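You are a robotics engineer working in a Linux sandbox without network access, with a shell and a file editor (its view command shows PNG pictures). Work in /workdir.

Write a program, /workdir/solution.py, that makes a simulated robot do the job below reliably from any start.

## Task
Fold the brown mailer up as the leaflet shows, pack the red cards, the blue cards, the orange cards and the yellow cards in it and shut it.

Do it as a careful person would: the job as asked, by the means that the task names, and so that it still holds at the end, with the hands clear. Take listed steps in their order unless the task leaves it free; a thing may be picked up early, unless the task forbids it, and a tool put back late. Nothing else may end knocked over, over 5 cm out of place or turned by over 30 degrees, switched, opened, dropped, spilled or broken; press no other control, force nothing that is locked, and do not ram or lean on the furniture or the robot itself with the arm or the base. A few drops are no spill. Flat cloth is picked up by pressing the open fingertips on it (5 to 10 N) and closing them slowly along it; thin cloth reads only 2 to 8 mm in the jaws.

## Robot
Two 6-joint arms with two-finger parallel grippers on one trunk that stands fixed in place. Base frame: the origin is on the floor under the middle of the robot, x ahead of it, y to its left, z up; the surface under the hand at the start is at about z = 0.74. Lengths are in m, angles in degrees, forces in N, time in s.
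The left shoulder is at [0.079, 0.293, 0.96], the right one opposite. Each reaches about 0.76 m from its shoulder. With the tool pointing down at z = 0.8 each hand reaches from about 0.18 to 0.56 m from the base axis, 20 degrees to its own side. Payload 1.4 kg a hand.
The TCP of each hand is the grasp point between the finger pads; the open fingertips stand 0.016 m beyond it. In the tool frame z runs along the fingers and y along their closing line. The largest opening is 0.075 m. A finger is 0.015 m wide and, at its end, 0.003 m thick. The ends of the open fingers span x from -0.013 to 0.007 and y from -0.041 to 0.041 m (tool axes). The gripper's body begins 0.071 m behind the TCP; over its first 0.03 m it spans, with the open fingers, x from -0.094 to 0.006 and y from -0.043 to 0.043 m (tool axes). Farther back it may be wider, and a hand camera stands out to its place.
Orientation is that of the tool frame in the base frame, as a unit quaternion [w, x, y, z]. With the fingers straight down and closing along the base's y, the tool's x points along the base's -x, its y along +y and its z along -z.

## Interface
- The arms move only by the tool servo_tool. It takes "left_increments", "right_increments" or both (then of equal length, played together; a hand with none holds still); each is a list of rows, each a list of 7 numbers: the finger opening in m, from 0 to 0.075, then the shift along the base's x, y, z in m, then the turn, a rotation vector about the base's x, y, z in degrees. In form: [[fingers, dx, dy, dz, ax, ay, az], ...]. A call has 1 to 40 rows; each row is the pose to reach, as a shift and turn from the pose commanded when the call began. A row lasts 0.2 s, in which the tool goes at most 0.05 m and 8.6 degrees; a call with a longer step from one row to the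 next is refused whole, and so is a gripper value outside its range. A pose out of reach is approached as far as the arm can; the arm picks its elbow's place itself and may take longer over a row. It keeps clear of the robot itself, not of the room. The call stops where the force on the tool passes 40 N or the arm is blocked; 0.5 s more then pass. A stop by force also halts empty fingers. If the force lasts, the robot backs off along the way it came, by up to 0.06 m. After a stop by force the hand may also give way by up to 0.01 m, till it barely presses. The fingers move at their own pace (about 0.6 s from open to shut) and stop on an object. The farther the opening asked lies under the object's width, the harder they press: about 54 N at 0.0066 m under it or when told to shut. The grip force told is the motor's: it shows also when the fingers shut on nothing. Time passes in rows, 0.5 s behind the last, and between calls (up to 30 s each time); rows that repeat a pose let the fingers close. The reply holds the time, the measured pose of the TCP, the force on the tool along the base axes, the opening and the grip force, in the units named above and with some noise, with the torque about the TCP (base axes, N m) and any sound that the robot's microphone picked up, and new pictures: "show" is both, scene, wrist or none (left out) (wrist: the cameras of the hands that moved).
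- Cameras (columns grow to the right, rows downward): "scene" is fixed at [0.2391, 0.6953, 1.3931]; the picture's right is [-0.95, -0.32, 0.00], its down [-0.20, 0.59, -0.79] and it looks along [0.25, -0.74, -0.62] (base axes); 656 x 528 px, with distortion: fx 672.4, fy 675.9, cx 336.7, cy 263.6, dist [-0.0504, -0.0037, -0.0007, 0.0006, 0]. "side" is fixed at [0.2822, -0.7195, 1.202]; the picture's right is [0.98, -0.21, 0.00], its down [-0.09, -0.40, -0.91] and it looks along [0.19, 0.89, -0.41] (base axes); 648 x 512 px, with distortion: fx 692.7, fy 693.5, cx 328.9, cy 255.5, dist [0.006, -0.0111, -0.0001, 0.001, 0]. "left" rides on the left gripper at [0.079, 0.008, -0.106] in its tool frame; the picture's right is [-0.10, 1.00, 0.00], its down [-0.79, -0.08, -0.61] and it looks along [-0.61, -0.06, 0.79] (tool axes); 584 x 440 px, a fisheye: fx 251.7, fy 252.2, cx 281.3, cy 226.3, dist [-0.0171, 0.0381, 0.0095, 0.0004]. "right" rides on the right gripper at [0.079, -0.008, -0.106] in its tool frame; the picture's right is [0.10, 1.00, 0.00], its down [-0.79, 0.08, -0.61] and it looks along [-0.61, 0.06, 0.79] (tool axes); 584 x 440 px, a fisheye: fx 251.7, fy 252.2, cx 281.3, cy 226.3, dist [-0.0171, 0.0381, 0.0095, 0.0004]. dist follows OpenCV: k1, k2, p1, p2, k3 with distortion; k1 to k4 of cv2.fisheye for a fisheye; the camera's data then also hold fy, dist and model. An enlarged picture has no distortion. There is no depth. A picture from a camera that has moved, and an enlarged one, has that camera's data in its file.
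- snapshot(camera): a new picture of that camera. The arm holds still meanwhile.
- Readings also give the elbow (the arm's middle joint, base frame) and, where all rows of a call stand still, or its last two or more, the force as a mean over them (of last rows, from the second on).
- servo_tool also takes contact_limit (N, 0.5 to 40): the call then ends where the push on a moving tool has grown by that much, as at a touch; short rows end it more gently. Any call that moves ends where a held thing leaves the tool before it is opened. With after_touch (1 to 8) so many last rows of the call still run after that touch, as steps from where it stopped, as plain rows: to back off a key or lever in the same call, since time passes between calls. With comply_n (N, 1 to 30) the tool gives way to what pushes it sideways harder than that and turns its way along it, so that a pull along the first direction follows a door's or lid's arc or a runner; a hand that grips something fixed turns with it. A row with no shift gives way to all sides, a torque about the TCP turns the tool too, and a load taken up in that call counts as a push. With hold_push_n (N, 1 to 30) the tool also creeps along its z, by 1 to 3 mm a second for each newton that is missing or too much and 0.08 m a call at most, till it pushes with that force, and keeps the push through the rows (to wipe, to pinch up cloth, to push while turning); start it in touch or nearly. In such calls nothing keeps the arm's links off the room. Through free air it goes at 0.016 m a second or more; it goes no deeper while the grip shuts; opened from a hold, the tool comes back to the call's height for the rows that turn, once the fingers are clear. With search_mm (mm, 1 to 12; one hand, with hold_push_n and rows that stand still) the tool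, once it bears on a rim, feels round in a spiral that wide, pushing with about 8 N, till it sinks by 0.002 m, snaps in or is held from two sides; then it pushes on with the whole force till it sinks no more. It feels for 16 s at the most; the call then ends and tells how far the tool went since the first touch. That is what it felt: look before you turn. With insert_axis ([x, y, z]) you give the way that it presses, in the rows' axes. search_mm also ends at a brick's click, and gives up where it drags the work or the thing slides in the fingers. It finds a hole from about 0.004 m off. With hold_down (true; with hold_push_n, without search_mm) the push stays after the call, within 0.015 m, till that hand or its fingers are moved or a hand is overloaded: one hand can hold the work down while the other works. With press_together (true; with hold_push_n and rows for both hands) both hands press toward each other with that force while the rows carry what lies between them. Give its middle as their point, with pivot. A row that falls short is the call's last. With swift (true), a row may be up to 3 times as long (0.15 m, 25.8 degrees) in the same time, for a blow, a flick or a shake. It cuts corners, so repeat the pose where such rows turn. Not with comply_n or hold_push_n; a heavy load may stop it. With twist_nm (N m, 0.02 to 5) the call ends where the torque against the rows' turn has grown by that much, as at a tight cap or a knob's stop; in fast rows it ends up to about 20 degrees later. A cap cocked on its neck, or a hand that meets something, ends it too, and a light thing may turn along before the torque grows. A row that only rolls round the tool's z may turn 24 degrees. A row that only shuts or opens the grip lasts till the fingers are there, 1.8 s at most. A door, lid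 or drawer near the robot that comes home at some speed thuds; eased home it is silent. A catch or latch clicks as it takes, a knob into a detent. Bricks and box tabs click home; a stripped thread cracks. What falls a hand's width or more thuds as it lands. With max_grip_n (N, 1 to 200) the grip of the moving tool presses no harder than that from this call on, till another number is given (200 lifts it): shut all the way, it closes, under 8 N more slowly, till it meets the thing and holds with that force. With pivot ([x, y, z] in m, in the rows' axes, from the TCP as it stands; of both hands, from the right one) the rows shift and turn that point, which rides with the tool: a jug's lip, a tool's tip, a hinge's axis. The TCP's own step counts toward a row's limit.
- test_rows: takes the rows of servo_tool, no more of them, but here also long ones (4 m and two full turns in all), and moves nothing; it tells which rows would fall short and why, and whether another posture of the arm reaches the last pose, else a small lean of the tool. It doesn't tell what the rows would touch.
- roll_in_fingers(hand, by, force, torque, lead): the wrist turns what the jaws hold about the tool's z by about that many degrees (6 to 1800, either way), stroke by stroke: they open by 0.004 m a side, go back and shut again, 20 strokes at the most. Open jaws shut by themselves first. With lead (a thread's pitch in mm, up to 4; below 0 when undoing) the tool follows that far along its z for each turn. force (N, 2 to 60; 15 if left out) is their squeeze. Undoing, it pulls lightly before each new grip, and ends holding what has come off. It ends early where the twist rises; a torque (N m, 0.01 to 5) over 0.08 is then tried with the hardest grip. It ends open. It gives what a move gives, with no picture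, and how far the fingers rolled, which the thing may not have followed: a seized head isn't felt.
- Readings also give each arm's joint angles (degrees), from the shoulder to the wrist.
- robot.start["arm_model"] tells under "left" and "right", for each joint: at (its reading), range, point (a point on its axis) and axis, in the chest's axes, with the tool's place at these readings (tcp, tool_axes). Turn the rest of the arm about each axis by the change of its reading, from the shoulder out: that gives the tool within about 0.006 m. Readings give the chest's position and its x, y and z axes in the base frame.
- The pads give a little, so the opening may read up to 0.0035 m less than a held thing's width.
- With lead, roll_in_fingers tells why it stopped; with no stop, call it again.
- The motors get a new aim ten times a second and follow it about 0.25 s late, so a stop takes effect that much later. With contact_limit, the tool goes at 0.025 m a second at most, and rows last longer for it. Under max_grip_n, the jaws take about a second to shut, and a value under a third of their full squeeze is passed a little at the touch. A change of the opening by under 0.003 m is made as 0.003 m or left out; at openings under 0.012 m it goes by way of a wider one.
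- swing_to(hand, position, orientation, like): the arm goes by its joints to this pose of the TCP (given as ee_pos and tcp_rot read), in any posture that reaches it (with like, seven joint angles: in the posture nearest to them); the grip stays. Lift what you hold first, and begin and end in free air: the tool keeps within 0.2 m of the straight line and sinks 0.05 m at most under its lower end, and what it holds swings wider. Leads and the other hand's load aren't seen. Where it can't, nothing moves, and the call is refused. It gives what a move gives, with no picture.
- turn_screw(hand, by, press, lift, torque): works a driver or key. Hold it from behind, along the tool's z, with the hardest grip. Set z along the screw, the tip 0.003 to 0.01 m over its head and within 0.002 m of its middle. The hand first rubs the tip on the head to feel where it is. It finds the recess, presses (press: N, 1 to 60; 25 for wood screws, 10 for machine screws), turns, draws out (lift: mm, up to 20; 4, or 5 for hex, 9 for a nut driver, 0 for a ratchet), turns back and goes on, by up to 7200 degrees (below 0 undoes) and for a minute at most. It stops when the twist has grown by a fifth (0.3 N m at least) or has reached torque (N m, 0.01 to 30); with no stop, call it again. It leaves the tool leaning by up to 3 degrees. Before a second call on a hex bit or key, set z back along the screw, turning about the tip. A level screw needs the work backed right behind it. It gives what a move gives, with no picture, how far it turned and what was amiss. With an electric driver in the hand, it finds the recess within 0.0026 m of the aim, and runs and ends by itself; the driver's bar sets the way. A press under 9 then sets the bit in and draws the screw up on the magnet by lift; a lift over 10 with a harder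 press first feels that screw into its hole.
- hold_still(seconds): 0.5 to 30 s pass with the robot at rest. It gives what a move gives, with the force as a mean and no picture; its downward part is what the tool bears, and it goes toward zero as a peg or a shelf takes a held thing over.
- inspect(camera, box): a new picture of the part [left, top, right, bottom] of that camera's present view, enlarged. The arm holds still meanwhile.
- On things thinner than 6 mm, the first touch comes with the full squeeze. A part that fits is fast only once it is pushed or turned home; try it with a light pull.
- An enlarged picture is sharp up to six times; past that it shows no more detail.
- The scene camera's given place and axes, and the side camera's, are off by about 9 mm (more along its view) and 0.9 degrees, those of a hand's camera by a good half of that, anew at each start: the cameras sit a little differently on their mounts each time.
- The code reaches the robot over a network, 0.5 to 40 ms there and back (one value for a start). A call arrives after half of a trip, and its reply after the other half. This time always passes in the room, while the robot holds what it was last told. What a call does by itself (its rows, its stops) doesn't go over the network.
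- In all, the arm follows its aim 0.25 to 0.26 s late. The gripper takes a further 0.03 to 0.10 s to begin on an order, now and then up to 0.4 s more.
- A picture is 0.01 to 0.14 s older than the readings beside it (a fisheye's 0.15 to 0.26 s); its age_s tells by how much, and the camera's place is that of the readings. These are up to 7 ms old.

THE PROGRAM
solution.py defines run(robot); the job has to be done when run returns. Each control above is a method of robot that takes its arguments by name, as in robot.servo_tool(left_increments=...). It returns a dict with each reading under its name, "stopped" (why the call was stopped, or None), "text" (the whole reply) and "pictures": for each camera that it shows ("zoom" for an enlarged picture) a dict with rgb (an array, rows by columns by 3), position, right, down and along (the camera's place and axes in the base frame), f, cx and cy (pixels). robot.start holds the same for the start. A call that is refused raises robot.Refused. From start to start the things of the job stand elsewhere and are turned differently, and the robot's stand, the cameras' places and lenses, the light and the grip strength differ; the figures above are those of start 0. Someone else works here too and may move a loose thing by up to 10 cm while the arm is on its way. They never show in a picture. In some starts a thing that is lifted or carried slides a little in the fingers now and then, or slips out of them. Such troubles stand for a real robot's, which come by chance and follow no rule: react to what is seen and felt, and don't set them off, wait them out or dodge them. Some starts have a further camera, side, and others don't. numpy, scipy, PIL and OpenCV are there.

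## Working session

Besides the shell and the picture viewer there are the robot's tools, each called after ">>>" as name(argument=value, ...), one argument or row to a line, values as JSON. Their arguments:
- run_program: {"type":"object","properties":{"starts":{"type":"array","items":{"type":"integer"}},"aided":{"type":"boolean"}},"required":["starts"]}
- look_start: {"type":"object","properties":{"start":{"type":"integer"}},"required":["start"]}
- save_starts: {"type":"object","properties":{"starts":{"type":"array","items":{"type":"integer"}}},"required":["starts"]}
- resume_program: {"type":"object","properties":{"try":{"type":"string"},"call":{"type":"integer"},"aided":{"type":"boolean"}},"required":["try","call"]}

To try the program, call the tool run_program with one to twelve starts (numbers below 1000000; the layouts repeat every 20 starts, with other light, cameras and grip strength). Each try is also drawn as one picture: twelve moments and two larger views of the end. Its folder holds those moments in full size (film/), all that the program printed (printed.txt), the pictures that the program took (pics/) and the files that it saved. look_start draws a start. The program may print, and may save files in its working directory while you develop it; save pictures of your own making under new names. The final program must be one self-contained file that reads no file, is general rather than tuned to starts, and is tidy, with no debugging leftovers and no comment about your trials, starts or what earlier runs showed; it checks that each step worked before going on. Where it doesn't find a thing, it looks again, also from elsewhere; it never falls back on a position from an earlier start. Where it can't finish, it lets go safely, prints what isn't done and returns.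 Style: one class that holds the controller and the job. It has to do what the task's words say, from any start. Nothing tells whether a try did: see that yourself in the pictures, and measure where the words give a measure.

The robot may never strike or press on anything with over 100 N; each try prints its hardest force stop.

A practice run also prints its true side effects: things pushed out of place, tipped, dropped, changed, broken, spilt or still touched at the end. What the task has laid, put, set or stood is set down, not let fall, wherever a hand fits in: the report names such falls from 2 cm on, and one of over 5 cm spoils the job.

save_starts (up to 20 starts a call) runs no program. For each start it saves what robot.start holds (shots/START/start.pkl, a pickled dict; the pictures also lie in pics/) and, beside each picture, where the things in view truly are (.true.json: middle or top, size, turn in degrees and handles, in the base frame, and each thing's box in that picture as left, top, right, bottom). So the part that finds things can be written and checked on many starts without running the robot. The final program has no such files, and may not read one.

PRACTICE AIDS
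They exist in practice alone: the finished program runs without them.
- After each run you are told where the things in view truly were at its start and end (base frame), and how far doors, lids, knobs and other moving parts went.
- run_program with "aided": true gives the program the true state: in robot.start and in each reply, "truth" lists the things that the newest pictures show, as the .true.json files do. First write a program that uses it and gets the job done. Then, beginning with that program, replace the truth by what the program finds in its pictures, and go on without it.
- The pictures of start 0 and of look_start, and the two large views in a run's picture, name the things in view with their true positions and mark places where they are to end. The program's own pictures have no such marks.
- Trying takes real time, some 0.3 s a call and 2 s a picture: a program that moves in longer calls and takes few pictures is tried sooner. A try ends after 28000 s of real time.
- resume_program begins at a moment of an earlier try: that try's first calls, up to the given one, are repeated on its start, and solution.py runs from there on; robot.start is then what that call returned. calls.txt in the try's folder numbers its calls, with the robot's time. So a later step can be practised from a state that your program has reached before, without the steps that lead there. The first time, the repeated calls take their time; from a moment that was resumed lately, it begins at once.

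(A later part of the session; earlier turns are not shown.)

```bash
cd /workdir && sed -n 1,330p src/30_fold*
```

```text
    # ---- Holding ----

    def place(self, way):
        return apply(inv(self.box) @ way.pose, TIP)

    def raised(self, way, height):
        """The way point lifted to a height, and drawn in where the arm is stretched."""
        return self.shifted(way, max(0, height - self.place(way)[2]) * (W - np.clip(way.pose[0, 3] / 150 - 3.2, 0, 0.7) * U))

    def route(self, s, way, height, wide=None):
        """Way points that rise to a height, go round the mailer that wide, and come down to the way point."""
        ways = [self.raised(self.goal[s], height), self.raised(way, height)]
        if wide:
            ways[1:1] = [self.shifted(w, max(0, wide - s * self.place(w)[1]) * s * V) for w in ways]
        return ways + [way]

    def hold_down(self, s, spot, R, slant=20, force=20.0):
        way = self.way([*spot, HALF], R, 0, CORNER)
        self.move({s: self.route(s, self.shifted(way, 16 * W - slant * U), 75) + [self.shifted(way, 9 * W)]})
        self.press(s, way, force)

    def press(self, s, way, force):
        """Presses down with a force, or with less where the arm's reading of it nears the limit."""
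        self.move({s: [way, self.shifted(way, push=-16 * W)]}, speed=60)
        reading = np.linalg.norm(self.reading[HAND[s] + '_wrist_force'])
        self.note('press', reading) if reading > 22 else 0
        self.move({s: self.shifted(way, push=-min(force, 16 + max(0, 31 - reading)) * W)}, speed=60)

    def lift_off(self, s, slant=12):
        here = self.shifted(self.goal[s])
        self.move({s: [here, here, self.shifted(here, 12 * W)]}, speed=80)
        above = self.shifted(here, 75 * W - slant * U)
        aside = self.shifted(above, max(0, 130 - s * self.place(here)[1]) * s * V)
        self.move({s: [self.shifted(here, 18 * W - slant * U), above, aside]})

    def park(self, *hands, ahead=0):
        """Takes hands up beside the mailer, where their cameras see all of it."""
        x, y = np.clip(self.box[:2, 3], (300, -60), (400, 70))
        ways = {}
        for s in hands:
            R = lean(s, 0, 25, 50 + ahead / 2)
            ways[s] = self.route(s, Way(pose(R, [x - 20 + ahead, y + s * 165, TABLE + 150] - R @ TIP), 75, np.zeros(3)), 150)
        self.move(ways, speed=160, rest=1)
        for s in hands:
            self.settle(s, 3.5, 150)

    # ---- Creasing ----

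    def pinch_up(self, s, edge, inward, R, length, force, angle):
        """Raises a flat panel with one hand: one fingertip presses on the card beyond the crease while
        the other squeezes the panel's edge and rolls it up. Tells whether the edge stayed on the pad."""
        across = V * np.sign(inward @ R[:, 1])
        foot = edge + (length + 74) / 2 * inward + HALF * W

        def at(a, grip, push=0.0):
            reach = foot - edge - length * ((1 - cos(a)) * inward + sin(a) * W) + HALF * W
            span = 75 if grip == 75 else np.linalg.norm(reach)
            roll = rot(np.cross(W, inward) * np.arctan2(-reach[2], reach @ inward))
            way = self.way(foot, roll @ R, grip, CORNER + across * span / 2, -push * W)
            return way._replace(at=CORNER + across * span / 5)

        self.move({s: self.route(s, self.shifted(at(0, 75), 10 * W), 75)})
        self.settle(s)
        self.move({s: [at(0, 75), at(0, 75, force)]}, speed=50, rest=1)
        self.move({s: at(0, 20, force)}, speed=400, rest=7, max_grip_n=0.55 * force)
        first = self.opening(s)
        if first > length:
            self.move({s: [at(a, 20, force) for a in np.linspace(0, angle, 5)[1:]]}, speed=18, rest=2)
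        held = first > length and self.opening(s) > length - 6
        self.note('pinch', first, self.opening(s), self.tip(s, CORNER - across * self.opening(s) / 2)[2])
        self.move({s: self.goal[s]._replace(grip=75)}, speed=400, rest=3, max_grip_n=200)
        loose = self.shifted(self.goal[s])
        self.move({s: [loose, self.shifted(loose, 12 * W - 6 * inward), self.shifted(at(8, 75), 40 * W - 8 * inward)]}, speed=80)
        return held

    def bend(self, s, panel, at, first, most, limit=14.0, by_side=True, by_edge=0, braced=False):
        """Folds a crease with the way points at(angle), where the finger lies over the panel's side edge
        or its far edge. The arm is soft, so at each step it pushes as hard as it was pushed back at
        the last, square to the contact so as not to slip. Up to the angle `by_edge` the pad bears on
        the bare edge, and leads by force rather than by place. Where the work is `braced`, the hand
        that holds it pushes against the other. Gives the angle reached."""
        axis, reached, force, hold = PANELS[panel].axis, first, 0.0, self.goal[-s]
        self.move({s: at(first)}, speed=60)
        for _ in range(30):
            step, extra = (5, 1.2) if reached < by_edge else (np.clip((most - reached) / 3, 5, 12), 0)
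            angle = reached + step
            way, T = at(angle), panel_poses({**self.angles, panel: angle})[panel]
            normal, outward = T[:3, 2], T[:3, :3] @ np.cross(W, axis)
            edge = outward if by_side else T[:3, :3] @ axis
            finger = unit(np.cross(np.cross(edge, self.box[:3, :3].T @ way.pose[:3, 2]), edge))
            push = unit(normal - 0.1 * outward - 0.8 * min(0, normal @ finger) * finger)
            ways = {s: self.shifted(way, push=(force + extra) * push)}
            if braced:
                ways[-s] = hold._replace(push=hold.push - ways[s].push * (0.7, 0.7, 0))
            self.move(ways, speed=70)
            lever = (apply(inv(T), self.place(way)) - PANELS[panel].point) @ np.cross(W, axis)
            lag = (self.place(way) - self.tip(s)) @ push / (push @ normal)
            reached, force = max(reached, angle - np.degrees(lag / max(lever, 35))), max(0, self.load(s) @ push)
            self.angles[panel] = max(first, 0.654 * reached - 8)
            self.trace(panel, reached, force, T[:3, :3].T @ (self.tip(s) - self.place(way)))
            if reached > most - 3 or force > limit:
                break
        return reached

    def set_crease(self, s, panel, at, first, most, rest, away, **options):
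        """Folds a crease, holds it so that it springs back less, and takes the finger away."""
        hold = self.goal[-s]
        most = self.bend(s, panel, at, first, most, **options)
        self.move({s: self.goal[s]._replace(push=0.75 * self.goal[s].push),
                   -s: hold._replace(push=(hold.push + self.goal[-s].push) / 2)})
        self.peek('pressed', at=(100, 0, 20))
        self.dwell()
        back = [at(a) for a in np.linspace(max(most, rest), rest, 7)]
        self.move({s: back + [self.shifted(back[-1], away)], -s: hold}, speed=80)

    def fold_over(self, s, panel, crease, length, R, hold, most):
        """Gets a pad behind a panel's raised edge and folds the panel over while the other hand holds:
        first by its edge, then by its face."""
        inward, first = np.cross(PANELS[panel].axis, W), max(12, self.angles[panel] - 15)
        pad, slope = TIP - V * 20 * np.sign(inward @ R[:, 1]), np.degrees(np.arcsin(inward @ R[:, 2]))
        lowest = np.clip(length * sin(self.angles[panel]) - 11, 2, 8)

        def at(a):
            along, normal = sin(a) * W - cos(a) * inward, -sin(a) * inward - cos(a) * W
            bite = 14 * (sin(slope) * inward - cos(slope) * W if a < 90 - slope else -along)
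            place = crease + length * along + HALF * normal + bite
            return self.way(place + max(0, lowest - place[2]) * W, R, 40, pad)

        above, behind = self.shifted(at(first), 25 * W - 18 * inward), self.shifted(at(first), 4 * W - 10 * inward)
        self.move({s: self.route(s, above, 45) + [behind]}, speed=90)
        self.hold_down(-s, **hold)
        self.move({s: self.shifted(at(first), -6 * inward)}, speed=60)
        self.set_crease(s, panel, at, first, most, 60, 48 * W - 8 * inward, by_side=False, by_edge=40, braced=True)
        self.lift_off(-s)

    def dwell(self):
        """Card that is held folded springs back less."""
        self.reading = self.robot.hold_still(seconds=30)

    def make_room(self, s):
        """Takes the other hand out to its own side."""
        other = self.goal[-s]
        rise, shift = max(0, 85 - self.place(other)[2]) * W, max(0, 190 + s * self.place(other)[1]) * -s * V
        self.move({-s: [self.shifted(other, rise), self.shifted(other, rise + shift)]})

    def pinch_panel(self, name, s, edge, inward, R, length, force, angle):
        self.arrange()
        self.make_room(s)
        first = max(0, self.angles.get(name, 0))
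        held = self.pinch_up(s, edge, inward, R, length, force, min(45, angle - first))
        self.angles[name] = first + (12 if held else 3)
        self.look(name)

    def lift_panel(self, name, least, *pinch):
        """Gets a flat panel's edge off the table, so that a finger finds room under it."""
        self.insist(lambda: self.angles.get(name, 0) > least, lambda _: self.pinch_panel(name, *pinch),
                    'a panel does not come off the table', 5)

    def crease_wing(self, s, most):
        name = 'wing', s
        self.lift_panel(name, 6, s, np.array([200, s * 130, 0]), -s * V, lean(s, 0, 33), 48, 20, 36)
        hold = dict(spot=(185, -s * 26), R=lean(-s, 22, 25))
        self.fold_over(s, name, np.array([200, s * 82, 0]), 48, lean(s, 20, 33), hold, most)
        self.look(name)

    def lift_side(self, s):
        self.lift_panel(('inner', s), 8.5, s, np.array([0, s * 213.2, 0]), -s * V, lean(s, 0, 15), 59, 20, 45)

    def crease_front_wall(self, s, most):
        """This long crease gives way with a snap: a second pinch takes it past that, before the soft arm pushes it."""
        pinch = s, np.array([-121.7, s * 40, 0]), U, lean(s, 0, 20, 90), 57.7, 26
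        self.lift_panel('front', 6, *pinch, 40)
        if self.angles['front'] < 20:
            self.pinch_panel('front', *pinch, self.angles['front'] + 42)
        hold = dict(spot=(23, -s * 30), R=lean(-s, -2, 36, 90), slant=0, force=25)
        self.fold_over(s, 'front', np.array([-64, s * 22, 0]), 57.7, lean(s, -18, 38, 90), hold, most)
        self.angles.update({('front ear', s): -8, ('front ear', -s): -8})
        self.look('front', ('front ear', s), ('front ear', -s))

    def slide(self, target):
        """Draws the blank over the table with a fingertip on each side wall, or on the base where that is
        raised; but not so far that a finger would press beyond the table's edge."""
        def point(s):
            if self.angles.get(('outer', s), 0) > 20:
                return np.array([-14, s * 34, HALF])
            x = apply(self.box, s * 135 * V)[0]
            return np.array([np.clip(max(285 - x, min(self.edge + 50 - target[0, 3], 400 - x)), 10, 52), s * 135, HALF])

        def spot(s, box, height=0.0, push=(0, 0, 0)):
            R = lean(s, 0, 4, 80) if point(s)[0] > 0 else box[:3, :3] @ lean(s, 0, 28, 84)
            return Way(pose(R, apply(box, point(s) + height * W) - R @ TIP), 0, np.array(push, float))

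        press, short = -13 * W, max(0, *(self.edge + 45 - apply(target, point(s))[0] for s in HAND))
        target = pose(np.eye(3), short * U) @ target
        self.move({s: self.route(s, spot(s, self.box, 9), 75) for s in HAND})
        self.move({s: [spot(s, self.box), spot(s, self.box, 0, press)] for s in HAND}, speed=40, rest=1)
        drag = {s: press + 6 * unit((spot(s, target).pose - spot(s, self.box).pose)[:3, 3] + 1e-6) for s in HAND}
        track = [blend(self.box, target, t) for t in np.linspace(0, 1, 5)]
        self.move({s: [spot(s, box, 0, drag[s]) for box in track] for s in HAND}, speed=60, rest=1)
        self.catch_up(*HAND)
        self.move({s: [spot(s, target, 0, press), spot(s, target), spot(s, target, 75)] for s in HAND}, speed=80)
        self.box = target

    def sweep(self, panel, angle, spot, R, gap=0.0, grip=0.0, finger=(1, -1)):
        """The way point behind a panel whose crease is at that angle."""
        return self.against({**self.angles, panel: angle}, panel, spot, R, grip, finger, gap)

    def above_table(self, way, height=1.5):
        low = apply(inv(self.box) @ way.pose, finger_points(way.grip))[:, 2].min()
        return way._replace(pose=self.shifted(way, max(0, height - HALF - low) * W).pose)

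    def wing_grip(self, s, grip=0.0, back=0.0, pitch=0.0, rise=0.0, force=0.0):
        """The way point astride an upright wing, for the back wall's angle and the lid's pitch; the force bends the wall."""
        lid = panel_poses({'back': back, 'lid': pitch - back})['lid']
        place = apply(lid, (148, s * (82 + 15 * cos(self.angles['wing', s])), 19.5 + rise))
        way = self.way(place, lid[:3, :3] @ lean(s), grip, np.zeros(3), force * (cos(back) * W - sin(back) * U))
        return way._replace(at=apply(inv(way.pose) @ self.box @ lid, (105, s * (82 - 35 * sin(back)), 0)))

    def crease_flap(self, s, most):
        """One hand lifts a flat lid by its wing, so that the other gets a finger under the flap."""
        def at(a, gap=0.0):
            spot = np.interp(a, [25, 90], [285, 280]), s * np.interp(a, [15, 50, 150], [60, 57, 52])
            R = lean(s, np.interp(a, [50, 130], [62, 45]), 18)
            return self.above_table(self.sweep('flap', a, spot, R, gap, 60, (s,)))

        first = max(15, self.angles.get('flap', 0))
        start = at(first, gap=1)
        self.move({s: self.route(s, self.shifted(start, 22 * s * V + 5 * W), 75, 130)})
        if self.angles.get('flap', 0) < 15:
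            self.move({-s: self.route(-s, self.wing_grip(-s, 40, rise=58), 62) + [self.wing_grip(-s, 40)]})
            self.move({-s: self.wing_grip(-s)}, speed=60, rest=4)
            self.move({-s: self.wing_grip(-s, pitch=2.5, rise=15)}, speed=60, rest=1)
            self.peek('lifted', at=(200, 0, 20))
            self.move({s: start}, speed=50, rest=1)
            self.peek('under', at=(200, 0, 20))
            self.move({-s: [self.wing_grip(-s, grip, pitch=2, rise=9) for grip in (0, 30)]}, speed=60, rest=2)
            self.peek('freed', at=(200, 0, 20))
            self.move({-s: self.wing_grip(-s, 30, rise=62)})
        self.hold_down(-s, (197, s * 15), lean(-s, 28, 28), slant=0, force=24)
        self.peek('held', at=(200, 0, 20))
        self.set_crease(s, 'flap', at, first, most, 45, 50 * s * V + 50 * W, braced=True)
        self.lift_off(-s)
        self.look('flap')

    def crease_back_wall(self, s, most):
        """Takes the lid by a wing and carries it over the base, nearly level: that folds the back wall
        forward and the lid back, out of the hands' way. Then draws the blank to the station."""
        at = partial(self.wing_grip, s)
        R, first = lean(-s, 12, 34, 90), self.angles.get('back', 0)
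        pitch = first + self.angles.get('lid', 0)
        self.move({s: self.route(s, at(40, first, pitch, 58), 62) + [at(40, first, pitch)]})
        self.hold_down(-s, (-22, -s * 21), R, slant=0, force=26)
        self.move({s: at(0, first, pitch)}, speed=60, rest=4)
        self.note('wing grip', self.opening(s))
        arc = np.linspace(first, most, 10)[1:]
        stages = list(zip(arc, np.interp(arc, [30, 70], [9.5, 7.3])))
        braced = [self.shifted(self.goal[-s], push=0.85 * force * sin(a) * U - 26 * W) for a, force in stages]
        self.move({s: [at(0, a, a / 12, 0, force) for a, force in stages], -s: braced}, speed=60, rest=2)
        self.peek('z')
        self.dwell()
        self.move({s: [at(0, a, 12) for a in np.linspace(most, 92, 5)],
                   -s: self.shifted(self.goal[-s], push=-18 * W)}, speed=60, rest=2)
        self.lift_off(-s, slant=0)
        self.make_room(s)
        self.angles.update(back=88, lid=-75)
        self.box = self.far
        self.move({s: at(0, 92, 12)}, speed=70, rest=2)
        self.move({s: at(30, 92, 12)}, speed=100, rest=2)
        self.move({s: at(30, 92, 12, 55)})
        self.angles.update({'back': 75, 'lid': -70, ('back ear', s): -10, ('back ear', -s): -10})
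        self.look('back', 'lid', ('back ear', s), ('back ear', -s))

    def crease_ear(self, s, end, most):
        """Folds an ear in past the right angle; `end` is 1 at the back and -1 at the front."""
        name = ('back ear' if end > 0 else 'front ear', s)

        def at(a, gap=0.0):
            R = lean(s, 52, 32) if end > 0 else lean(s, np.interp(a, [100, 140], [-12, 0]), 38, 90)
            higher = max(0, 76 - self.angles['back']) / 2 if end > 0 and a < 10 else 0
            return self.above_table(self.sweep(name, a, (end * 87 + higher, s * 135), R, gap), 5)

        first = self.angles[name] if end > 0 or self.angles[name] > 45 else -10
        start = at(first, gap=13)
        self.hold_base(-s)
        self.move({s: self.route(s, self.shifted(start, 30 * s * V + 25 * W), 85, 175) + [start]})
        self.set_crease(s, name, at, first, most, 65, 45 * s * V + 25 * W, limit=6)
        self.lift_off(-s, slant=0)
        self.look(name, name[0].split()[0], 'lid')

    def hold_base(self, s):
        self.hold_down(s, (-14, s * 34), lean(s, 0, 28, 84), slant=0, force=18)

    def hold_ear(self, s):
        """Takes a back ear and presses it onto the base, which sets the back wall upright."""
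        ear, first = ('back ear', s), self.angles['back']

        def at(a, grip=0.0, down=0.0):
            place = apply(panel_poses({**self.angles, 'back': a})[ear], (92, s * 130, 0))
            return self.way(place, turn(V, 90 - a) @ lean(s, 0, 32, 90 - self.angles[ear]), grip, TIP, -down * W)

        self.move({s: self.route(s, self.shifted(at(first, 36), 42 * W), 90)})
        self.settle(s)
        self.move({s: at(first, 36)}, speed=80)
        self.move({s: at(first)}, speed=60, rest=3)
        self.move({s: [at(a, 0, 5) for a in np.linspace(first, 90, 4)] + [at(90, 0, 16)]}, speed=50)
        self.angles['back'] = 90
        self.note('ear grip', self.opening(s))

    def stand_front(self, s):
        """Nudges the front wall upright, or its ear would prop up the side wall's top."""
        at = partial(self.sweep, 'front', spot=(-107, s * 28), R=lean(s, -10, 36, 90))
        start = at(self.angles['front'], gap=10)
        self.move({s: self.route(s, start, 85)})
        self.move({s: self.shifted(at(94), push=1.2 * U)}, speed=50)
        self.dwell()
        self.peek('front', half=130, at=(-30, 0, 40))
        self.move({s: start}, speed=50)
        self.angles['front'] = 88

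    def on_wall(self, s, down):
        """The way point with the upper finger pressing on a side wall's top, and the lower one beside the wall."""
        pad = TIP - s * V * 21
        return self.way((32, s * 77, 54), lean(s, 61, 9), 42, pad, -down * (W + 0.06 * s * V))._replace(at=pad - 12 * W)

    def show(self, s, tag):
        self.note(self.tip(s, TIP - s * V * self.opening(s) / 2), self.load(s), self.tip(-s, TIP - s * V * self.opening(-s) / 2), self.opening(-s), self.heard)
        self.peek(None, half=130, at=(0, s * 40, 50), cams=CFG.get('cams', ('scene', 'side')))
        self.tell(tag, s)

    def raise_side(self, s):
```

```bash
cd /workdir && sed -n 331,660p src/30_fold*
```

```text
        """Swings a side wall up against the ears and bends its top over them. Tells whether the finger ends on that top."""
        outer, top, inner = (('outer', s), ('top', s), ('inner', s))
        first, curl, skew = self.angles.get(outer, 0), self.angles.get(top, 0) + self.angles[inner], 0 if self.locked else 0.2

        def behind(angle, over=0.0, inward=0.0, down=0.0):
            R, grip = lean(s, np.interp(angle, [0, 20, 80], [32, 44, 59]), 8), np.interp(angle, [60, 90], [0, 48])
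            if curl < 70:
                spot = np.interp(angle, [30, 90], [0, 30]), s * np.interp(angle, [0, 30, 70], [206, 194, 170])
                way = self.against({outer: angle, top: over, inner: curl + min(angle, 5)}, inner, spot, R, grip, (-s,))
            else:
                way = self.against({outer: angle}, outer, (30, s * (141 - over / 4)), R, min(42, 3 * max(0, over - 6)), (-s,))
            return self.shifted(self.above_table(way, 2), push=inward * (skew * U - s * V) - down * W)

        ready = self.shifted(behind(first), (12 + first / 3) * s * V)
        self.move({s: self.route(s, self.shifted(ready, 6 * s * V + 6 * W), 85, 200) + [ready]})
        self.settle(s)
        self.bend(s, outer, lambda a: behind(a, min(a, 6)), first, 84, 8, by_side=False)
        self.show(s, 'risen')
        stages = (15, 7, 4), (30, 6, 9), (50, 3 if curl < 70 else 6, 11), (70, 1 if curl < 70 else 5, 12)
        self.move({s: [behind(90, *stage) for stage in stages] + [self.on_wall(s, 12)]}, speed=40, rest=1)
        self.show(s, 'over')
        _, v, w = self.tip(s, TIP - s * V * 21)
        on_top = s * v < 84 and w > 43 or MOCK
        self.angles.update({outer: 50, top: 50, inner: 65} if on_top else {outer: 45})
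        return on_top

    def latch_side(self, s):
        """The far hand leaves its hold and pinches the side wall flat; the near hand presses the tabs
        into their slots. Tells whether they clicked."""
        def astride(v, w, down=0.0, gap=0.0):
            grip = 94.8 - v + gap
            return self.way((-16, s * v, w), lean(s, 0, 34), grip, TIP - s * V * grip / 2, -down * W)

        loose, self.heard = self.shifted(self.goal[-s]), []
        free = loose._replace(grip=30) if self.place(loose)[2] > 10 else loose
        rising = [self.shifted(free, rise * W) for rise in (15, 85 - self.place(loose)[2])]
        self.move({-s: [loose, loose, free, free, *rising, astride(20, 85, gap=-30), astride(62, 76, gap=10)]}, speed=80)
        self.show(s, 'above')
        self.settle(-s)
        self.move({-s: [astride(62, 50, 2, 8), astride(63, 38, 6, 3), astride(65, 24, 4, 1), astride(68, 9, 3, 1)],
                   s: [self.on_wall(s, down) for down in (12, 12, 8, 4)]}, speed=40, rest=1)
        for down in (9, 15, 21):
            if self.tip(-s)[2] > 16:
                self.show(s, 'stuck')
                self.move({-s: astride(66, 9, down, 2)}, speed=40, rest=2)
        self.show(s, 'down')
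        self.move({-s: [astride(68, 9, 3, 1), astride(76, 8, 1), astride(85.8, 8)], s: self.on_wall(s, 1)}, speed=30)
        for rest in (3, 10):
            for force, grip in ((3, 0), (16, 0), (20, 12), (25, 12), (29, 12)):
                self.move({s: self.on_wall(s, force), -s: self.goal[-s]._replace(grip=grip)}, speed=60, rest=rest)
                self.show(s, 'press %d' % force)
                if len(self.heard) > 1 and grip or self.opening(-s) < 5 or CFG.get('fail', 0) and force == 16 and CFG.pop('fail'):
                    return bool(self.heard)
        return bool(self.heard)

    def build_side(self, s):
        self.arrange()
        if self.angles.get(('outer', s), 0) < 20:
            self.crease_ears([s], 76)
        if self.locked:
            self.hold_base(-s)
        else:
            self.hold_ear(-s)
            self.stand_front(s)
            self.look('front', hands=[s])
        if not self.raise_side(s):
            raise Stopped('a side wall did not come up')
        latched = self.latch_side(s) or MOCK
        free = self.shifted(self.goal[-s], grip=30 if latched else 60)
        self.move({-s: free, s: self.on_wall(s, 6)}, speed=100, rest=3, max_grip_n=200)
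        self.move({-s: [self.shifted(free, 70 * W - 16 * U), self.shifted(free, 75 * W - 16 * U - 120 * s * V)]}, speed=80)
        loose = self.on_wall(s, 0)
        self.move({s: [loose, loose, self.shifted(loose, 9 * W + 8 * s * V), self.shifted(loose, 25 * W + 70 * s * V)]}, speed=80)
        walls = 'front', 'back', *((name, s) for name in ('outer', 'top', 'inner', 'front ear', 'back ear'))
        if latched:
            self.locked.update(dict.fromkeys(walls, 90))
            self.angles.update(self.locked)
        self.look(*(name for name in walls if name not in self.locked), 'lid')

    def wall_grip(self, s, ahead, grip, rise=0.0, down=0.0):
        return self.way((-27 - rise / 4, s * 90, 42 + rise), lean(s, 0, ahead), grip, TIP, -down * W)

    def hold_side(self, s):
        self.move({s: self.route(s, self.wall_grip(s, 25, 30, 35), 85) + [self.wall_grip(s, 25, 30)]})
        self.move({s: self.wall_grip(s, 25, 0)}, speed=80, rest=3)

    def carry_box(self, s, station):
        self.hold_side(s)
        self.box = station
        self.move({s: self.wall_grip(s, 25, 0)}, speed=60, rest=2)
        self.move({s: self.wall_grip(s, 25, 30)}, speed=80, rest=2)

    def lid_push(self, s, a, gap=0.0):
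        spot = np.interp(a, [-30, 10], [208, 225]), s * np.interp(a, [-20, 30], [62, 30])
        return self.sweep('lid', a, spot, lean(s, np.interp(a, [0, 30, 70], [58, 50, 35]), 12), gap)

    def raise_lid(self, s, most=28):
        """One hand holds a side wall while the other swings the lid up and past upright."""
        first = self.angles['lid']
        start, free, held = self.lid_push(s, first, gap=8), self.wall_grip(-s, 52, 30), self.wall_grip(-s, 52, 0)
        self.move({-s: free, s: self.route(s, self.shifted(start, 50 * s * V), 85, 170) + [start]})
        self.move({-s: [held, held, self.shifted(held, push=-8 * W)]}, speed=80, rest=2)
        self.bend(s, 'lid', partial(self.lid_push, s), first, most, 6)
        self.peek('raised', half=150, at=(0, 0, 80))
        self.move({s: [self.lid_push(s, most), self.lid_push(s, -10)]}, speed=80)
        above = self.shifted(free, 26 * W - 24 * U)
        self.move({-s: [held, free, free, above, self.shifted(above, 8 * W - 60 * s * V)]}, speed=80)
        self.angles['lid'] = 3

    def hold_wall(self, s, force=24):
        way = self.way((-8, s * 91, 59.8), lean(s, 32, 10), 0, CORNER + s * 2.5 * V)
        self.move({s: [self.shifted(way, 20 * W + 50 * s * V), self.shifted(way, 7 * W)]}, speed=80, rest=1)
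        self.settle(s)
        self.press(s, way, force)

    def bend_lid(self, s, most=76):
        self.set_crease(s, 'lid', partial(self.lid_push, s), 0, most, 22, 50 * W + 60 * s * V, limit=6)
        self.angles['lid'] = min(self.angles['lid'], 26)

    def ridge_grip(self, s, lid, flap, grip, out):
        """The way point with one fingertip on the lid and the other on the flap, astride their crease."""
        poses = panel_poses({**self.angles, 'lid': lid, 'flap': flap})
        (along, _, up), (down, _, front) = -poses['lid'][:3, :3].T, poses['flap'][:3, :3].T * [[1], [1], [-1]]
        R = lean(s, out, 28, 90)
        span = grip * R[:, 1] * np.sign(R[0, 1])
        behind, _ = np.linalg.lstsq(np.c_[along, -down], span + HALF * (front - up), rcond=None)[0]
        return self.way(apply(poses['lid'], (246.6, 0, 0)) + behind * along + HALF * up - span / 2, R, grip, CORNER)

    def lead_lid(self, s, hold, *stages):
        """Leads lid and flap through stages of their grip: at each, the soft arm pushes as hard as it was
        pushed back, and the hand at the way point `hold` pushes against it."""
        for way in [self.ridge_grip(s, *stage) for stage in stages]:
            for _ in range(4):
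                push = self.load(s) * (1, 0, 1)
                pushing = self.shifted(way, push=push * 11 / max(11, np.linalg.norm(push)))
                self.move({s: pushing, -s: hold._replace(push=hold.push - pushing.push * (0.7, 0.7, 0))}, speed=40)
                if np.linalg.norm(self.lag(s)[::2]) < 4:
                    break

    def shut_lid(self, s):
        """Pinches the flap in, leads it down behind the front wall, and presses the lid home."""
        def show(tag):
            self.note(self.tip(s) - self.place(self.goal[s]), self.load(s))
            self.peek(tag, half=130, at=(0, 0, 80))

        hold, start = self.goal[-s], self.ridge_grip(s, self.angles['lid'], max(62, self.angles['flap']), 50, 5)
        self.move({s: self.route(s, self.shifted(start, 25 * W), 175)})
        self.move({s: start}, speed=40)
        self.lead_lid(s, hold, (45, 75, 47, 0), (50, 90, 45, -5), (54, 102, 43, -10), (57, 112, 42, -13))
        show('bent in')
        if self.angles['lid'] < 45 and not (self.load(s)[0] > 1.2 or MOCK):
            raise Stopped('the lid slipped out of the fingers')
        self.lead_lid(s, hold, (63, 112, 42, -15), (68, 112, 42, -15))
        show('at wall')
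        self.lead_lid(s, hold, (73, 106, 42, -15), (77, 98, 42, -13), (79, 88, 44, -9))
        show('entered')

        def on_lid(a, force, out=3):
            R = lean(s, out, 28, 90)
            lid = panel_poses({**self.angles, 'lid': a})['lid']
            return self.way(apply(lid, (209, 0, -HALF)), R, 60, CORNER + V * np.sign(R[0, 1]) * 30, force * lid[:3, 2])

        self.move({s: on_lid(80, 4, -5), -s: hold}, speed=40, rest=2)
        show('let go')
        for force in (5, 9, 14):
            self.move({s: on_lid(90, force)}, speed=40, rest=3)
            show('press %d' % force)
            if self.lag(s)[2] > 14:
                raise Stopped('the finger is not on the lid')
        self.dwell()
        up = self.shifted(on_lid(90, 0), 80 * W + 20 * U)
        self.move({s: [on_lid(90, 0), up, self.shifted(up, 190 * s * V)]}, speed=60)
        self.angles.update(dict.fromkeys(('lid', 'flap', ('wing', LEFT), ('wing', RIGHT)), 90))
        self.peek('shut', half=150, at=(0, 0, 80))

    # ---- The job ----

    def insist(self, done, attempt, failure, tries=4):
        for count in range(tries):
            if done():
                return
            try:
                attempt(count)
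            except Stopped as stop:
                self.note('STOPPED', stop)
                self.back_off()
                self.look(*self.loose_creases())
        if failure and not done():
            raise Setback(failure)

    def back_off(self):
        """Sets a held pack down, lets go, and draws the hands back along their fingers and up."""
        for s in HAND:
            if self.goal[s].grip == 0 and self.holds_pack(s):
                with suppress(Stopped):
                    self.move({s: self.shifted(self.goal[s], (4 - self.tip(s)[2]) * W)}, speed=25, contact_limit=6)
        for _ in range(3):
            loose = {s: Way(self.tool(s), min(75, self.opening(s) + 12), np.zeros(3)) for s in HAND}
            back = {s: way._replace(pose=way.pose @ pose(np.eye(3), -35 * W)) for s, way in loose.items()}
            up = {s: self.shifted(way, max(0, 120 - self.place(way)[2]) * W) for s, way in back.items()}
            with suppress(Stopped):
                self.move(loose, speed=80, rest=3, max_grip_n=200)
                self.move({s: [back[s], up[s]] for s in HAND}, speed=60)
                return

    def at_station(self):
        off, (shift, angle) = inv(self.station) @ self.box, (36, 10) if self.locked else (14, 4)
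        return np.linalg.norm(off[:2, 3]) < shift and off[0, 0] > cos(angle)

    def arrange(self):
        """Brings the mailer to its station, and clears the table round it while a side wall lies flat."""
        built = [s for s in HAND if ('outer', s) in self.locked]

        def attempt(_):
            if built:
                self.carry_box(built[0], self.station)
            else:
                self.slide(self.station)
            self.look()
            clear()

        def clear():
            if len(built) < 2:
                self.clear_table()

        clear()
        self.insist(self.at_station, attempt, 'the mailer does not slide into reach', 5)

    def crease(self, name, least, fold, most):
        """Folds a crease, farther each time, till it stays at the least angle."""
        def attempt(count):
            self.arrange()
            fold(most + 5 * count)

        self.insist(lambda: self.angles.get(name, 0) >= least, attempt, 'a crease does not stay folded')

    def crease_lid(self):
        self.crease(('wing', LEFT), 83, partial(self.crease_wing, LEFT), 155)
        self.crease('flap', 58, partial(self.crease_flap, RIGHT), 108)
        self.crease(('wing', RIGHT), 83, partial(self.crease_wing, RIGHT), 155)

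    def crease_walls(self):
        self.station = self.borne
        self.crease('back', 55, partial(self.crease_back_wall, LEFT), 144)
        self.station = self.far
        self.crease('front', 75, partial(self.crease_front_wall, RIGHT), 152)
        for s in HAND:
            self.lift_side(s)

    def crease_ears(self, sides=HAND, least=86):
        for s in sides:
            for end, name in ((-1, 'front ear'), (1, 'back ear')):
                self.crease((name, s), least, partial(self.crease_ear, s, end), 157)

    def build_sides(self, sides=(RIGHT, LEFT)):
        for s in sides:
            self.insist(lambda: ('outer', s) in self.locked, lambda _: self.build_side(s), 'a side wall does not latch')

    def pack_all(self):
        def attempt(colour, count):
            if colour not in self.packs or count % 4 == 3:
                self.packs.pop(colour, None)
                self.look_inside()
                self.park(*HAND)
                self.find_packs([view for *_, view in self.tour(LOOKOUTS[-5:])])
                self.look()
                return
            self.arrange()
            T = self.packs[colour]
            handy, taken = self.handy(self.side_of(T)), grown(footprint(panel_corners(self.box, self.angles)), 50)
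            approach = grown(footprint([[T[:2, 3], T[:2, 3] - (120, 0), handy]]), 45)
            if self.pack(colour):
                return
            if self.shift_pack(colour, taken, handy) or self.evict(taken | approach, [colour]):
                self.look()
            else:
                self.packs.pop(colour)

        for colour in COLOURS:
            self.insist(lambda: colour in self.packed, partial(attempt, colour), f'the {colour} cards are not in the mailer', 11)
            self.insist(lambda: not self.misplaced(), lambda count: self.tidy(self.misplaced()[-(count % 2)]), None, 3)

    def close_box(self):
        def swing_up(_):
            self.carry_box(LEFT, self.station)
            self.raise_lid(RIGHT)
            self.look('lid')

        def shut(_):
            self.hold_wall(LEFT)
            self.look('lid', hands=[RIGHT])
            if self.angles['lid'] < 20:
                self.bend_lid(RIGHT)
                self.look('lid', hands=[RIGHT])
            self.shut_lid(RIGHT)
            self.lift_off(LEFT, slant=0)
            self.dwell()
            self.look('lid')

        self.station = pose(turn(W, -22), self.far[:3, 3])
        self.insist(lambda: self.angles['lid'] > -10 and self.at_station(), swing_up, 'the lid does not stay up')
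        self.insist(lambda: self.angles['lid'] > 86, shut, 'the lid does not stay shut', 5)

    def fold_up(self):
        self.survey(self.calibrate())
        self.look()
        self.crease_lid()
        self.crease_walls()
        self.crease_ears()
        self.build_sides()

    def run(self):
        steps = {'folding the mailer up': self.fold_up, 'packing the cards': self.pack_all, 'shutting the mailer': self.close_box}
        for done, step in enumerate(steps.values()):
            try:
                step()
            except (Setback, self.robot.Refused) as reason:
                with suppress(self.robot.Refused):
                    self.back_off()
                print(f'Stopped: {reason}. Not done: {", ".join(list(steps)[done:])}.')
                return
        print('The mailer is folded up, packed and shut.')
```

```bash
cd /workdir && cat src/20_look*; tail -60 runs/108_start1029/log.txt | cut -c1-220
```

```text
    # ---- Seeing ----

    def posture(self, s):
        """The joint angles, with the gears' backlash on the side that they last moved from."""
        return self.joints(s) - BACKLASH * self.drive[s][1] / JOINT_LAG

    def eye(self, s, q):
        return nudged(self.stand @ self.chain(s, q + self.slack(s, q))[0] @ self.mount[s], self.trim[s][6:])

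    def picture(self, camera):
        picture = self.robot.snapshot(camera=camera)['pictures'][camera]
        return View(picture, materials(picture), camera_pose(picture), (9, 0.9))

    def view(self, s):
        return self.picture(HAND[s])._replace(eye=self.eye(s, self.posture(s)), play=(0.7, 0.2))

    def lookout(self, s, x, y, height, *tilt):
        R = lean(s, *tilt)
        return Way(pose(R, [x, np.clip(self.box[1, 3], -40, 40) + s * y, TABLE + height] - R @ TIP), 75, np.zeros(3))

    def tour(self, lookouts):
        """Takes each hand's camera round the lookouts; gives the hand, its posture and the view of each."""
        shots = []
        self.move({s: self.lookout(s, *lookouts[-1]) for s in HAND})
        for s in HAND:
            for place in lookouts:
                self.move({s: self.lookout(s, *place)}, speed=160, rest=1)
                shots.append((s, self.posture(s), self.view(s)))
        return shots

    def fit_arms(self, sights):
        """Sets the joints' offsets, the cameras' mounts, the trunk's stand and the blank's place so that
        each posture puts its camera where its picture of the blank was taken from."""
        box, spread = self.box, np.r_[12, 12, 1.2, 5, 0.5, 1, np.tile([1, 1, 1, 2, 2, 2, 4, 4, 5, 0.5, 0.5, 0.5], 2)]

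        def errors(x):
            y = x * spread
            self.box = nudged(box, [*y[:2], 0, 0, 0, y[2]])
            self.stand = hinge([*y[4:6], 0], np.array([380, 0, TABLE]), np.radians(1)) @ pose(np.eye(3), y[3] * W)
            self.trim = dict(zip(HAND, y[6:].reshape(2, 12)))
            gaps = [self.mount[s] @ inv(self.box @ seen) @ self.eye(s, q) @ inv(self.mount[s]) for s, q, seen in sights]
            return np.r_[np.ravel([np.r_[D[:3, 3], 3 * np.degrees(rotvec(D[:3, :3]))] for D in gaps]) / 0.6, x]

        fit = least_squares(errors, np.zeros(len(spread)), loss='soft_l1', f_scale=2, max_nfev=15)
        return 0.6 * np.linalg.norm(errors(fit.x)[:6 * len(sights)]) / np.sqrt(1 + 6 * len(sights))

    def sight(self, view, search):
        """The view with its camera where the flat blank's edges put it, or None if they do not show."""
        if search:
            seen = find_shape([view], self.box, {}, np.arange(-9, 10, 3), 60)
            view = view._replace(eye=self.box @ inv(seen) @ view.eye)
        view, = refine([view._replace(play=(15, 3))], self.box, {}, (0.01,) * 3, {}, REACHES if search else REACHES[2:])[2]
        evidence = support([view], self.box, {})
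        return view if (evidence > 0.2).sum() > max(120, 3 * (evidence < -0.15).sum()) else None

    def find_blank(self):
        """Finds the flat blank with the fixed cameras, which are each some centimetres off; gives the scene
        camera's pose in its frame."""
        views = [self.picture(camera) for camera in ('scene', 'side') if camera in self.robot.start['pictures']]
        rough = find_shape(views, pose(np.eye(3), [330, 0, TABLE + HALF]), {}, np.arange(-45, 46, 3), 220)
        seen = [find_shape([view], rough, {}, np.arange(-9, 10, 3), 80) for view in views]
        box, _, (scene,) = refine(views[:1], seen[0], {}, (10, 10, 3), {}, REACHES)
        self.box = blend(box, seen[-1], 0.4)
        return inv(box) @ scene.eye

    def calibrate(self):
        """The arms lie some degrees from their readings: measures that against the flat blank, which
        has to lie still meanwhile. Gives the views that it took."""
        for _ in range(4):
            scene = self.find_blank()
            shots = self.tour(LOOKOUTS)
            self.log('tour', [(s, q, view.picture) for s, q, view in shots])
            still = agreement([self.picture('scene')._replace(eye=self.box @ scene)], self.box, {})
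            self.note('still', 100 * still)
            if still < 0.1:
                continue
            for search in (True, False):
                views = [self.sight(view._replace(eye=self.eye(s, q)), search) for s, q, view in shots]
                sights = [(s, q, inv(self.box) @ view.eye) for (s, q, _), view in zip(shots, views) if view]
                error = self.fit_arms(sights)
            self.note('calibration', [sum(t[0] == s for t in sights) for s in HAND], error * 10)
            if error < 1.5 and all(sum(hand == s for hand, *_ in sights) > 6 for s in HAND):
                self.scene = self.box @ scene
                return [view._replace(eye=self.eye(s, q)) for s, q, view in shots]
        raise Setback('the flat blank is not to be seen')

    def survey(self, views):
        """Maps the table, the packs, and how high the other things stand."""
        green, paper = (sum(from_above(view, name, 0) for view in views) for name in ('table', 'paper'))
        self.table = footprint([GRID[grown(grown(green >= 4, -8), 8)]]) > 0
        self.ground = 60 * grown(grown(green < 2, -44), 48)
        self.find_packs(views)
        loose = grown(footprint(panel_corners(self.box, {}) + [pack_corners(T) for T in self.packs.values()]), 12)
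        hidden = (green < 2) & ~loose & (GRID[..., 0] > GRID[self.table][:, 0].min() + 20)
        other = grown(grown(hidden, -8), 8) & grown(self.table, -10)
        leaflet = 1.9 * CELL * np.cumsum(other & (paper >= 2) & (GRID[..., 0] > 550), 0)
        self.ground = np.max([60 * other, leaflet * grown(grown(leaflet, -20), 32), 125 * (GRID[..., 0] < 175)], 0)
        self.choose_stations()

    def choose_stations(self):
        """The lid is creased near the robot, the back wall where the table bears all of the base, and
        the rest farther out; all as far left as leaves the packs room."""
        x, y, _ = GRID[self.table].T
        middle = np.clip(y[np.abs(x - 480) < 40].max() - 284, -52, 80)
        self.edge = x[np.abs(y - middle) < 20].min()
        ahead = 275, np.clip(self.edge + 90, 275, 360), 395
        self.near, self.borne, self.far = (pose(np.eye(3), [x, middle, TABLE + HALF]) for x in ahead)
        self.station = self.near

    def find_packs(self, views, colours=COLOURS, within=150):
        """Finds packs on the table, each near where it was last if that is known. Tells whether all were seen."""
        seen = True
        for colour in (colour for colour in colours if colour not in self.packed):
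            near = covered([self.packs[colour]], within) if colour in self.packs else True
            T = find_pack(views, colour, self.table & (self.ground == 0) & near)
            if T is None:
                seen = False
            else:
                self.packs[colour] = T
        return seen

    def match(self, views, box, angles, creases):
        """The mailer's place and crease angles near the expected ones, and how well the views bear them out."""
        angles = {**angles, **self.locked}
        box, _, views = refine(views, box, angles, (8, 8, 3), {}, REACHES[1:6])
        for name in creases:
            angles[name] = scan_crease(views, box, angles, name)
        loose = {name: 3.0 for name in angles if name not in self.locked}
        box, angles, views = refine(views, box, angles, (3, 3, 1), loose, REACHES[3:])
        return Fit(agreement(views, box, angles), box, angles)

    def look(self, *creases, hands=HAND):
        """Finds the mailer and the packs anew, and measures the creases named."""
        for ahead in (0, 80):
            self.park(*hands, ahead=ahead)
            views = [self.view(s) for s in hands] + [self.picture('scene')._replace(eye=self.scene, play=(1, 0.1))]
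            self.log('look', ([(v.picture, v.eye, v.play) for v in views], self.box, dict(self.angles), creases))
            fit = self.match(views, self.box, self.angles, creases)
            for undone in (0, 1, 0.5):
                if fit.score < 0.75 * self.last_fit.score:
                    angles = {name: a + undone * (self.last_fit.angles.get(name, 0) - a) for name, a in self.angles.items()}
                    other = self.match(views, find_shape(views, self.box, angles, np.arange(-36, 37, 3), 140), angles, creases)
                    fit = other if other.score > fit.score + 0.03 else fit
            if np.linalg.norm((fit.box - self.box)[:2, 3]) > 15:
                fit = self.match(views, fit.box, fit.angles, creases)
            self.share = fit.score
            if fit.score > 0.15:
                self.last_fit, self.box, self.angles = fit, fit.box, dict(fit.angles)
                self.find_packs(views)
                return
            creases = self.loose_creases()
        raise Setback('the mailer is not to be seen')

    def loose_creases(self):
        return [name for name in PANELS if name in self.angles and name not in self.locked]
plan red [626.5 191.7] [574.  175.5] ((0, 38, 0), 3)
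plan red [625.5 193.3] [572.8 177.4] ((0, 38, 0), 3)
drag red
#597 look 0.59 [396.7   0.1] 6.3  {}
shift orange [512.4 208.8] [560. 264.] 0.0
pick orange 1 22 [-0.5  0.5]
grasp 74 [ 0.9 -0.1  1.5]
opening 44.6
settle 4.4 3.2
settle 3.2 3.3
settle 3.3 0.7
opening 44.6
settle 4.1 1.6
#616 look 0.57 [397.2  -0.1] 6.3  {}
plan red [576.4 177.2] [424.8 209.4] ((0, 38, 20), 3)
plan red [574.9 177.6] [423.5 210.9] ((0, 38, 20), 3)
drag red
#626 look 0.59 [396.6   0.1] 6.2  {}
inside
#656 look 0.57 [396.9   0.1] 6.2  {}
pick red 1 22 [1.2 0.8]
settle 2.4 4.0
settle 4.0 3.8
settle 3.8 1.4
grasp 74 [-0.5  0.9 -1.7]
opening 44.6
opening 44.5
settle 3.6 1.4
WARN moved red [428. 212.] [429.  36.] #676
#676 look 0.59 [395.9  -0. ] 5.9  {}
inside ('red', [40.0, 36.0], 0)
pick blue -1 22 [1.9 1.3]
grasp 59 [ 0.9 -1.2  0.3]
opening 44.6
settle 2.7 0.2
opening 44.6
#698 look 0.61 [396.5   0.6] 5.9  {}
inside ('red', [37.0, 34.0], 1) ('blue', [33.0, -37.0], 0)
pick orange 1 22 [-0.6 -1.3]
settle 2.7 4.3
settle 4.3 2.9
grasp 74 [ 0.1  0.1 -1.7]
opening 44.6
settle 2.4 1.0
opening 44.6
WARN moved orange [556. 265.] [367.  32.] #720
#720 look 0.60 [396.   -0.4] 5.8  {}
inside ('red', [39.0, 36.0], 0) ('blue', [35.0, -35.0], 0) ('orange', [-23.0, 37.0], 0)
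inside ('red', [39.0, 36.0], 0) ('blue', [35.0, -35.0], 0) ('orange', [-23.0, 37.0], 0)
#754 look 0.61 [395.5  -0.1] 5.8  {}
inside ('red', [40.0, 35.0], 0) ('blue', [36.0, -35.0], 0) ('orange', [-23.0, 36.0], 0)
#784 look 0.60 [396.6   0.6] 6.0  {}
inside ('red', [37.0, 34.0], 0) ('blue', [32.0, -36.0], 0) ('orange', [-25.0, 35.0], 0)
#814 look 0.60 [395.9   0.2] 5.9  {}
inside ('red', [38.0, 35.0], 0) ('blue', [33.0, -36.0], 0) ('orange', [-24.0, 36.0], 0)
#844 look 0.60 [395.7   0.1] 5.8  {}
inside ('red', [38.0, 35.0], 0) ('blue', [34.0, -36.0], 0) ('orange', [-24.0, 36.0], 0)
#874 look 0.59 [395.5  -0.1] 5.8  {}
SETBACK 874 j.pack_all() the yellow cards are not in the mailer
END call 874 t 1558
```

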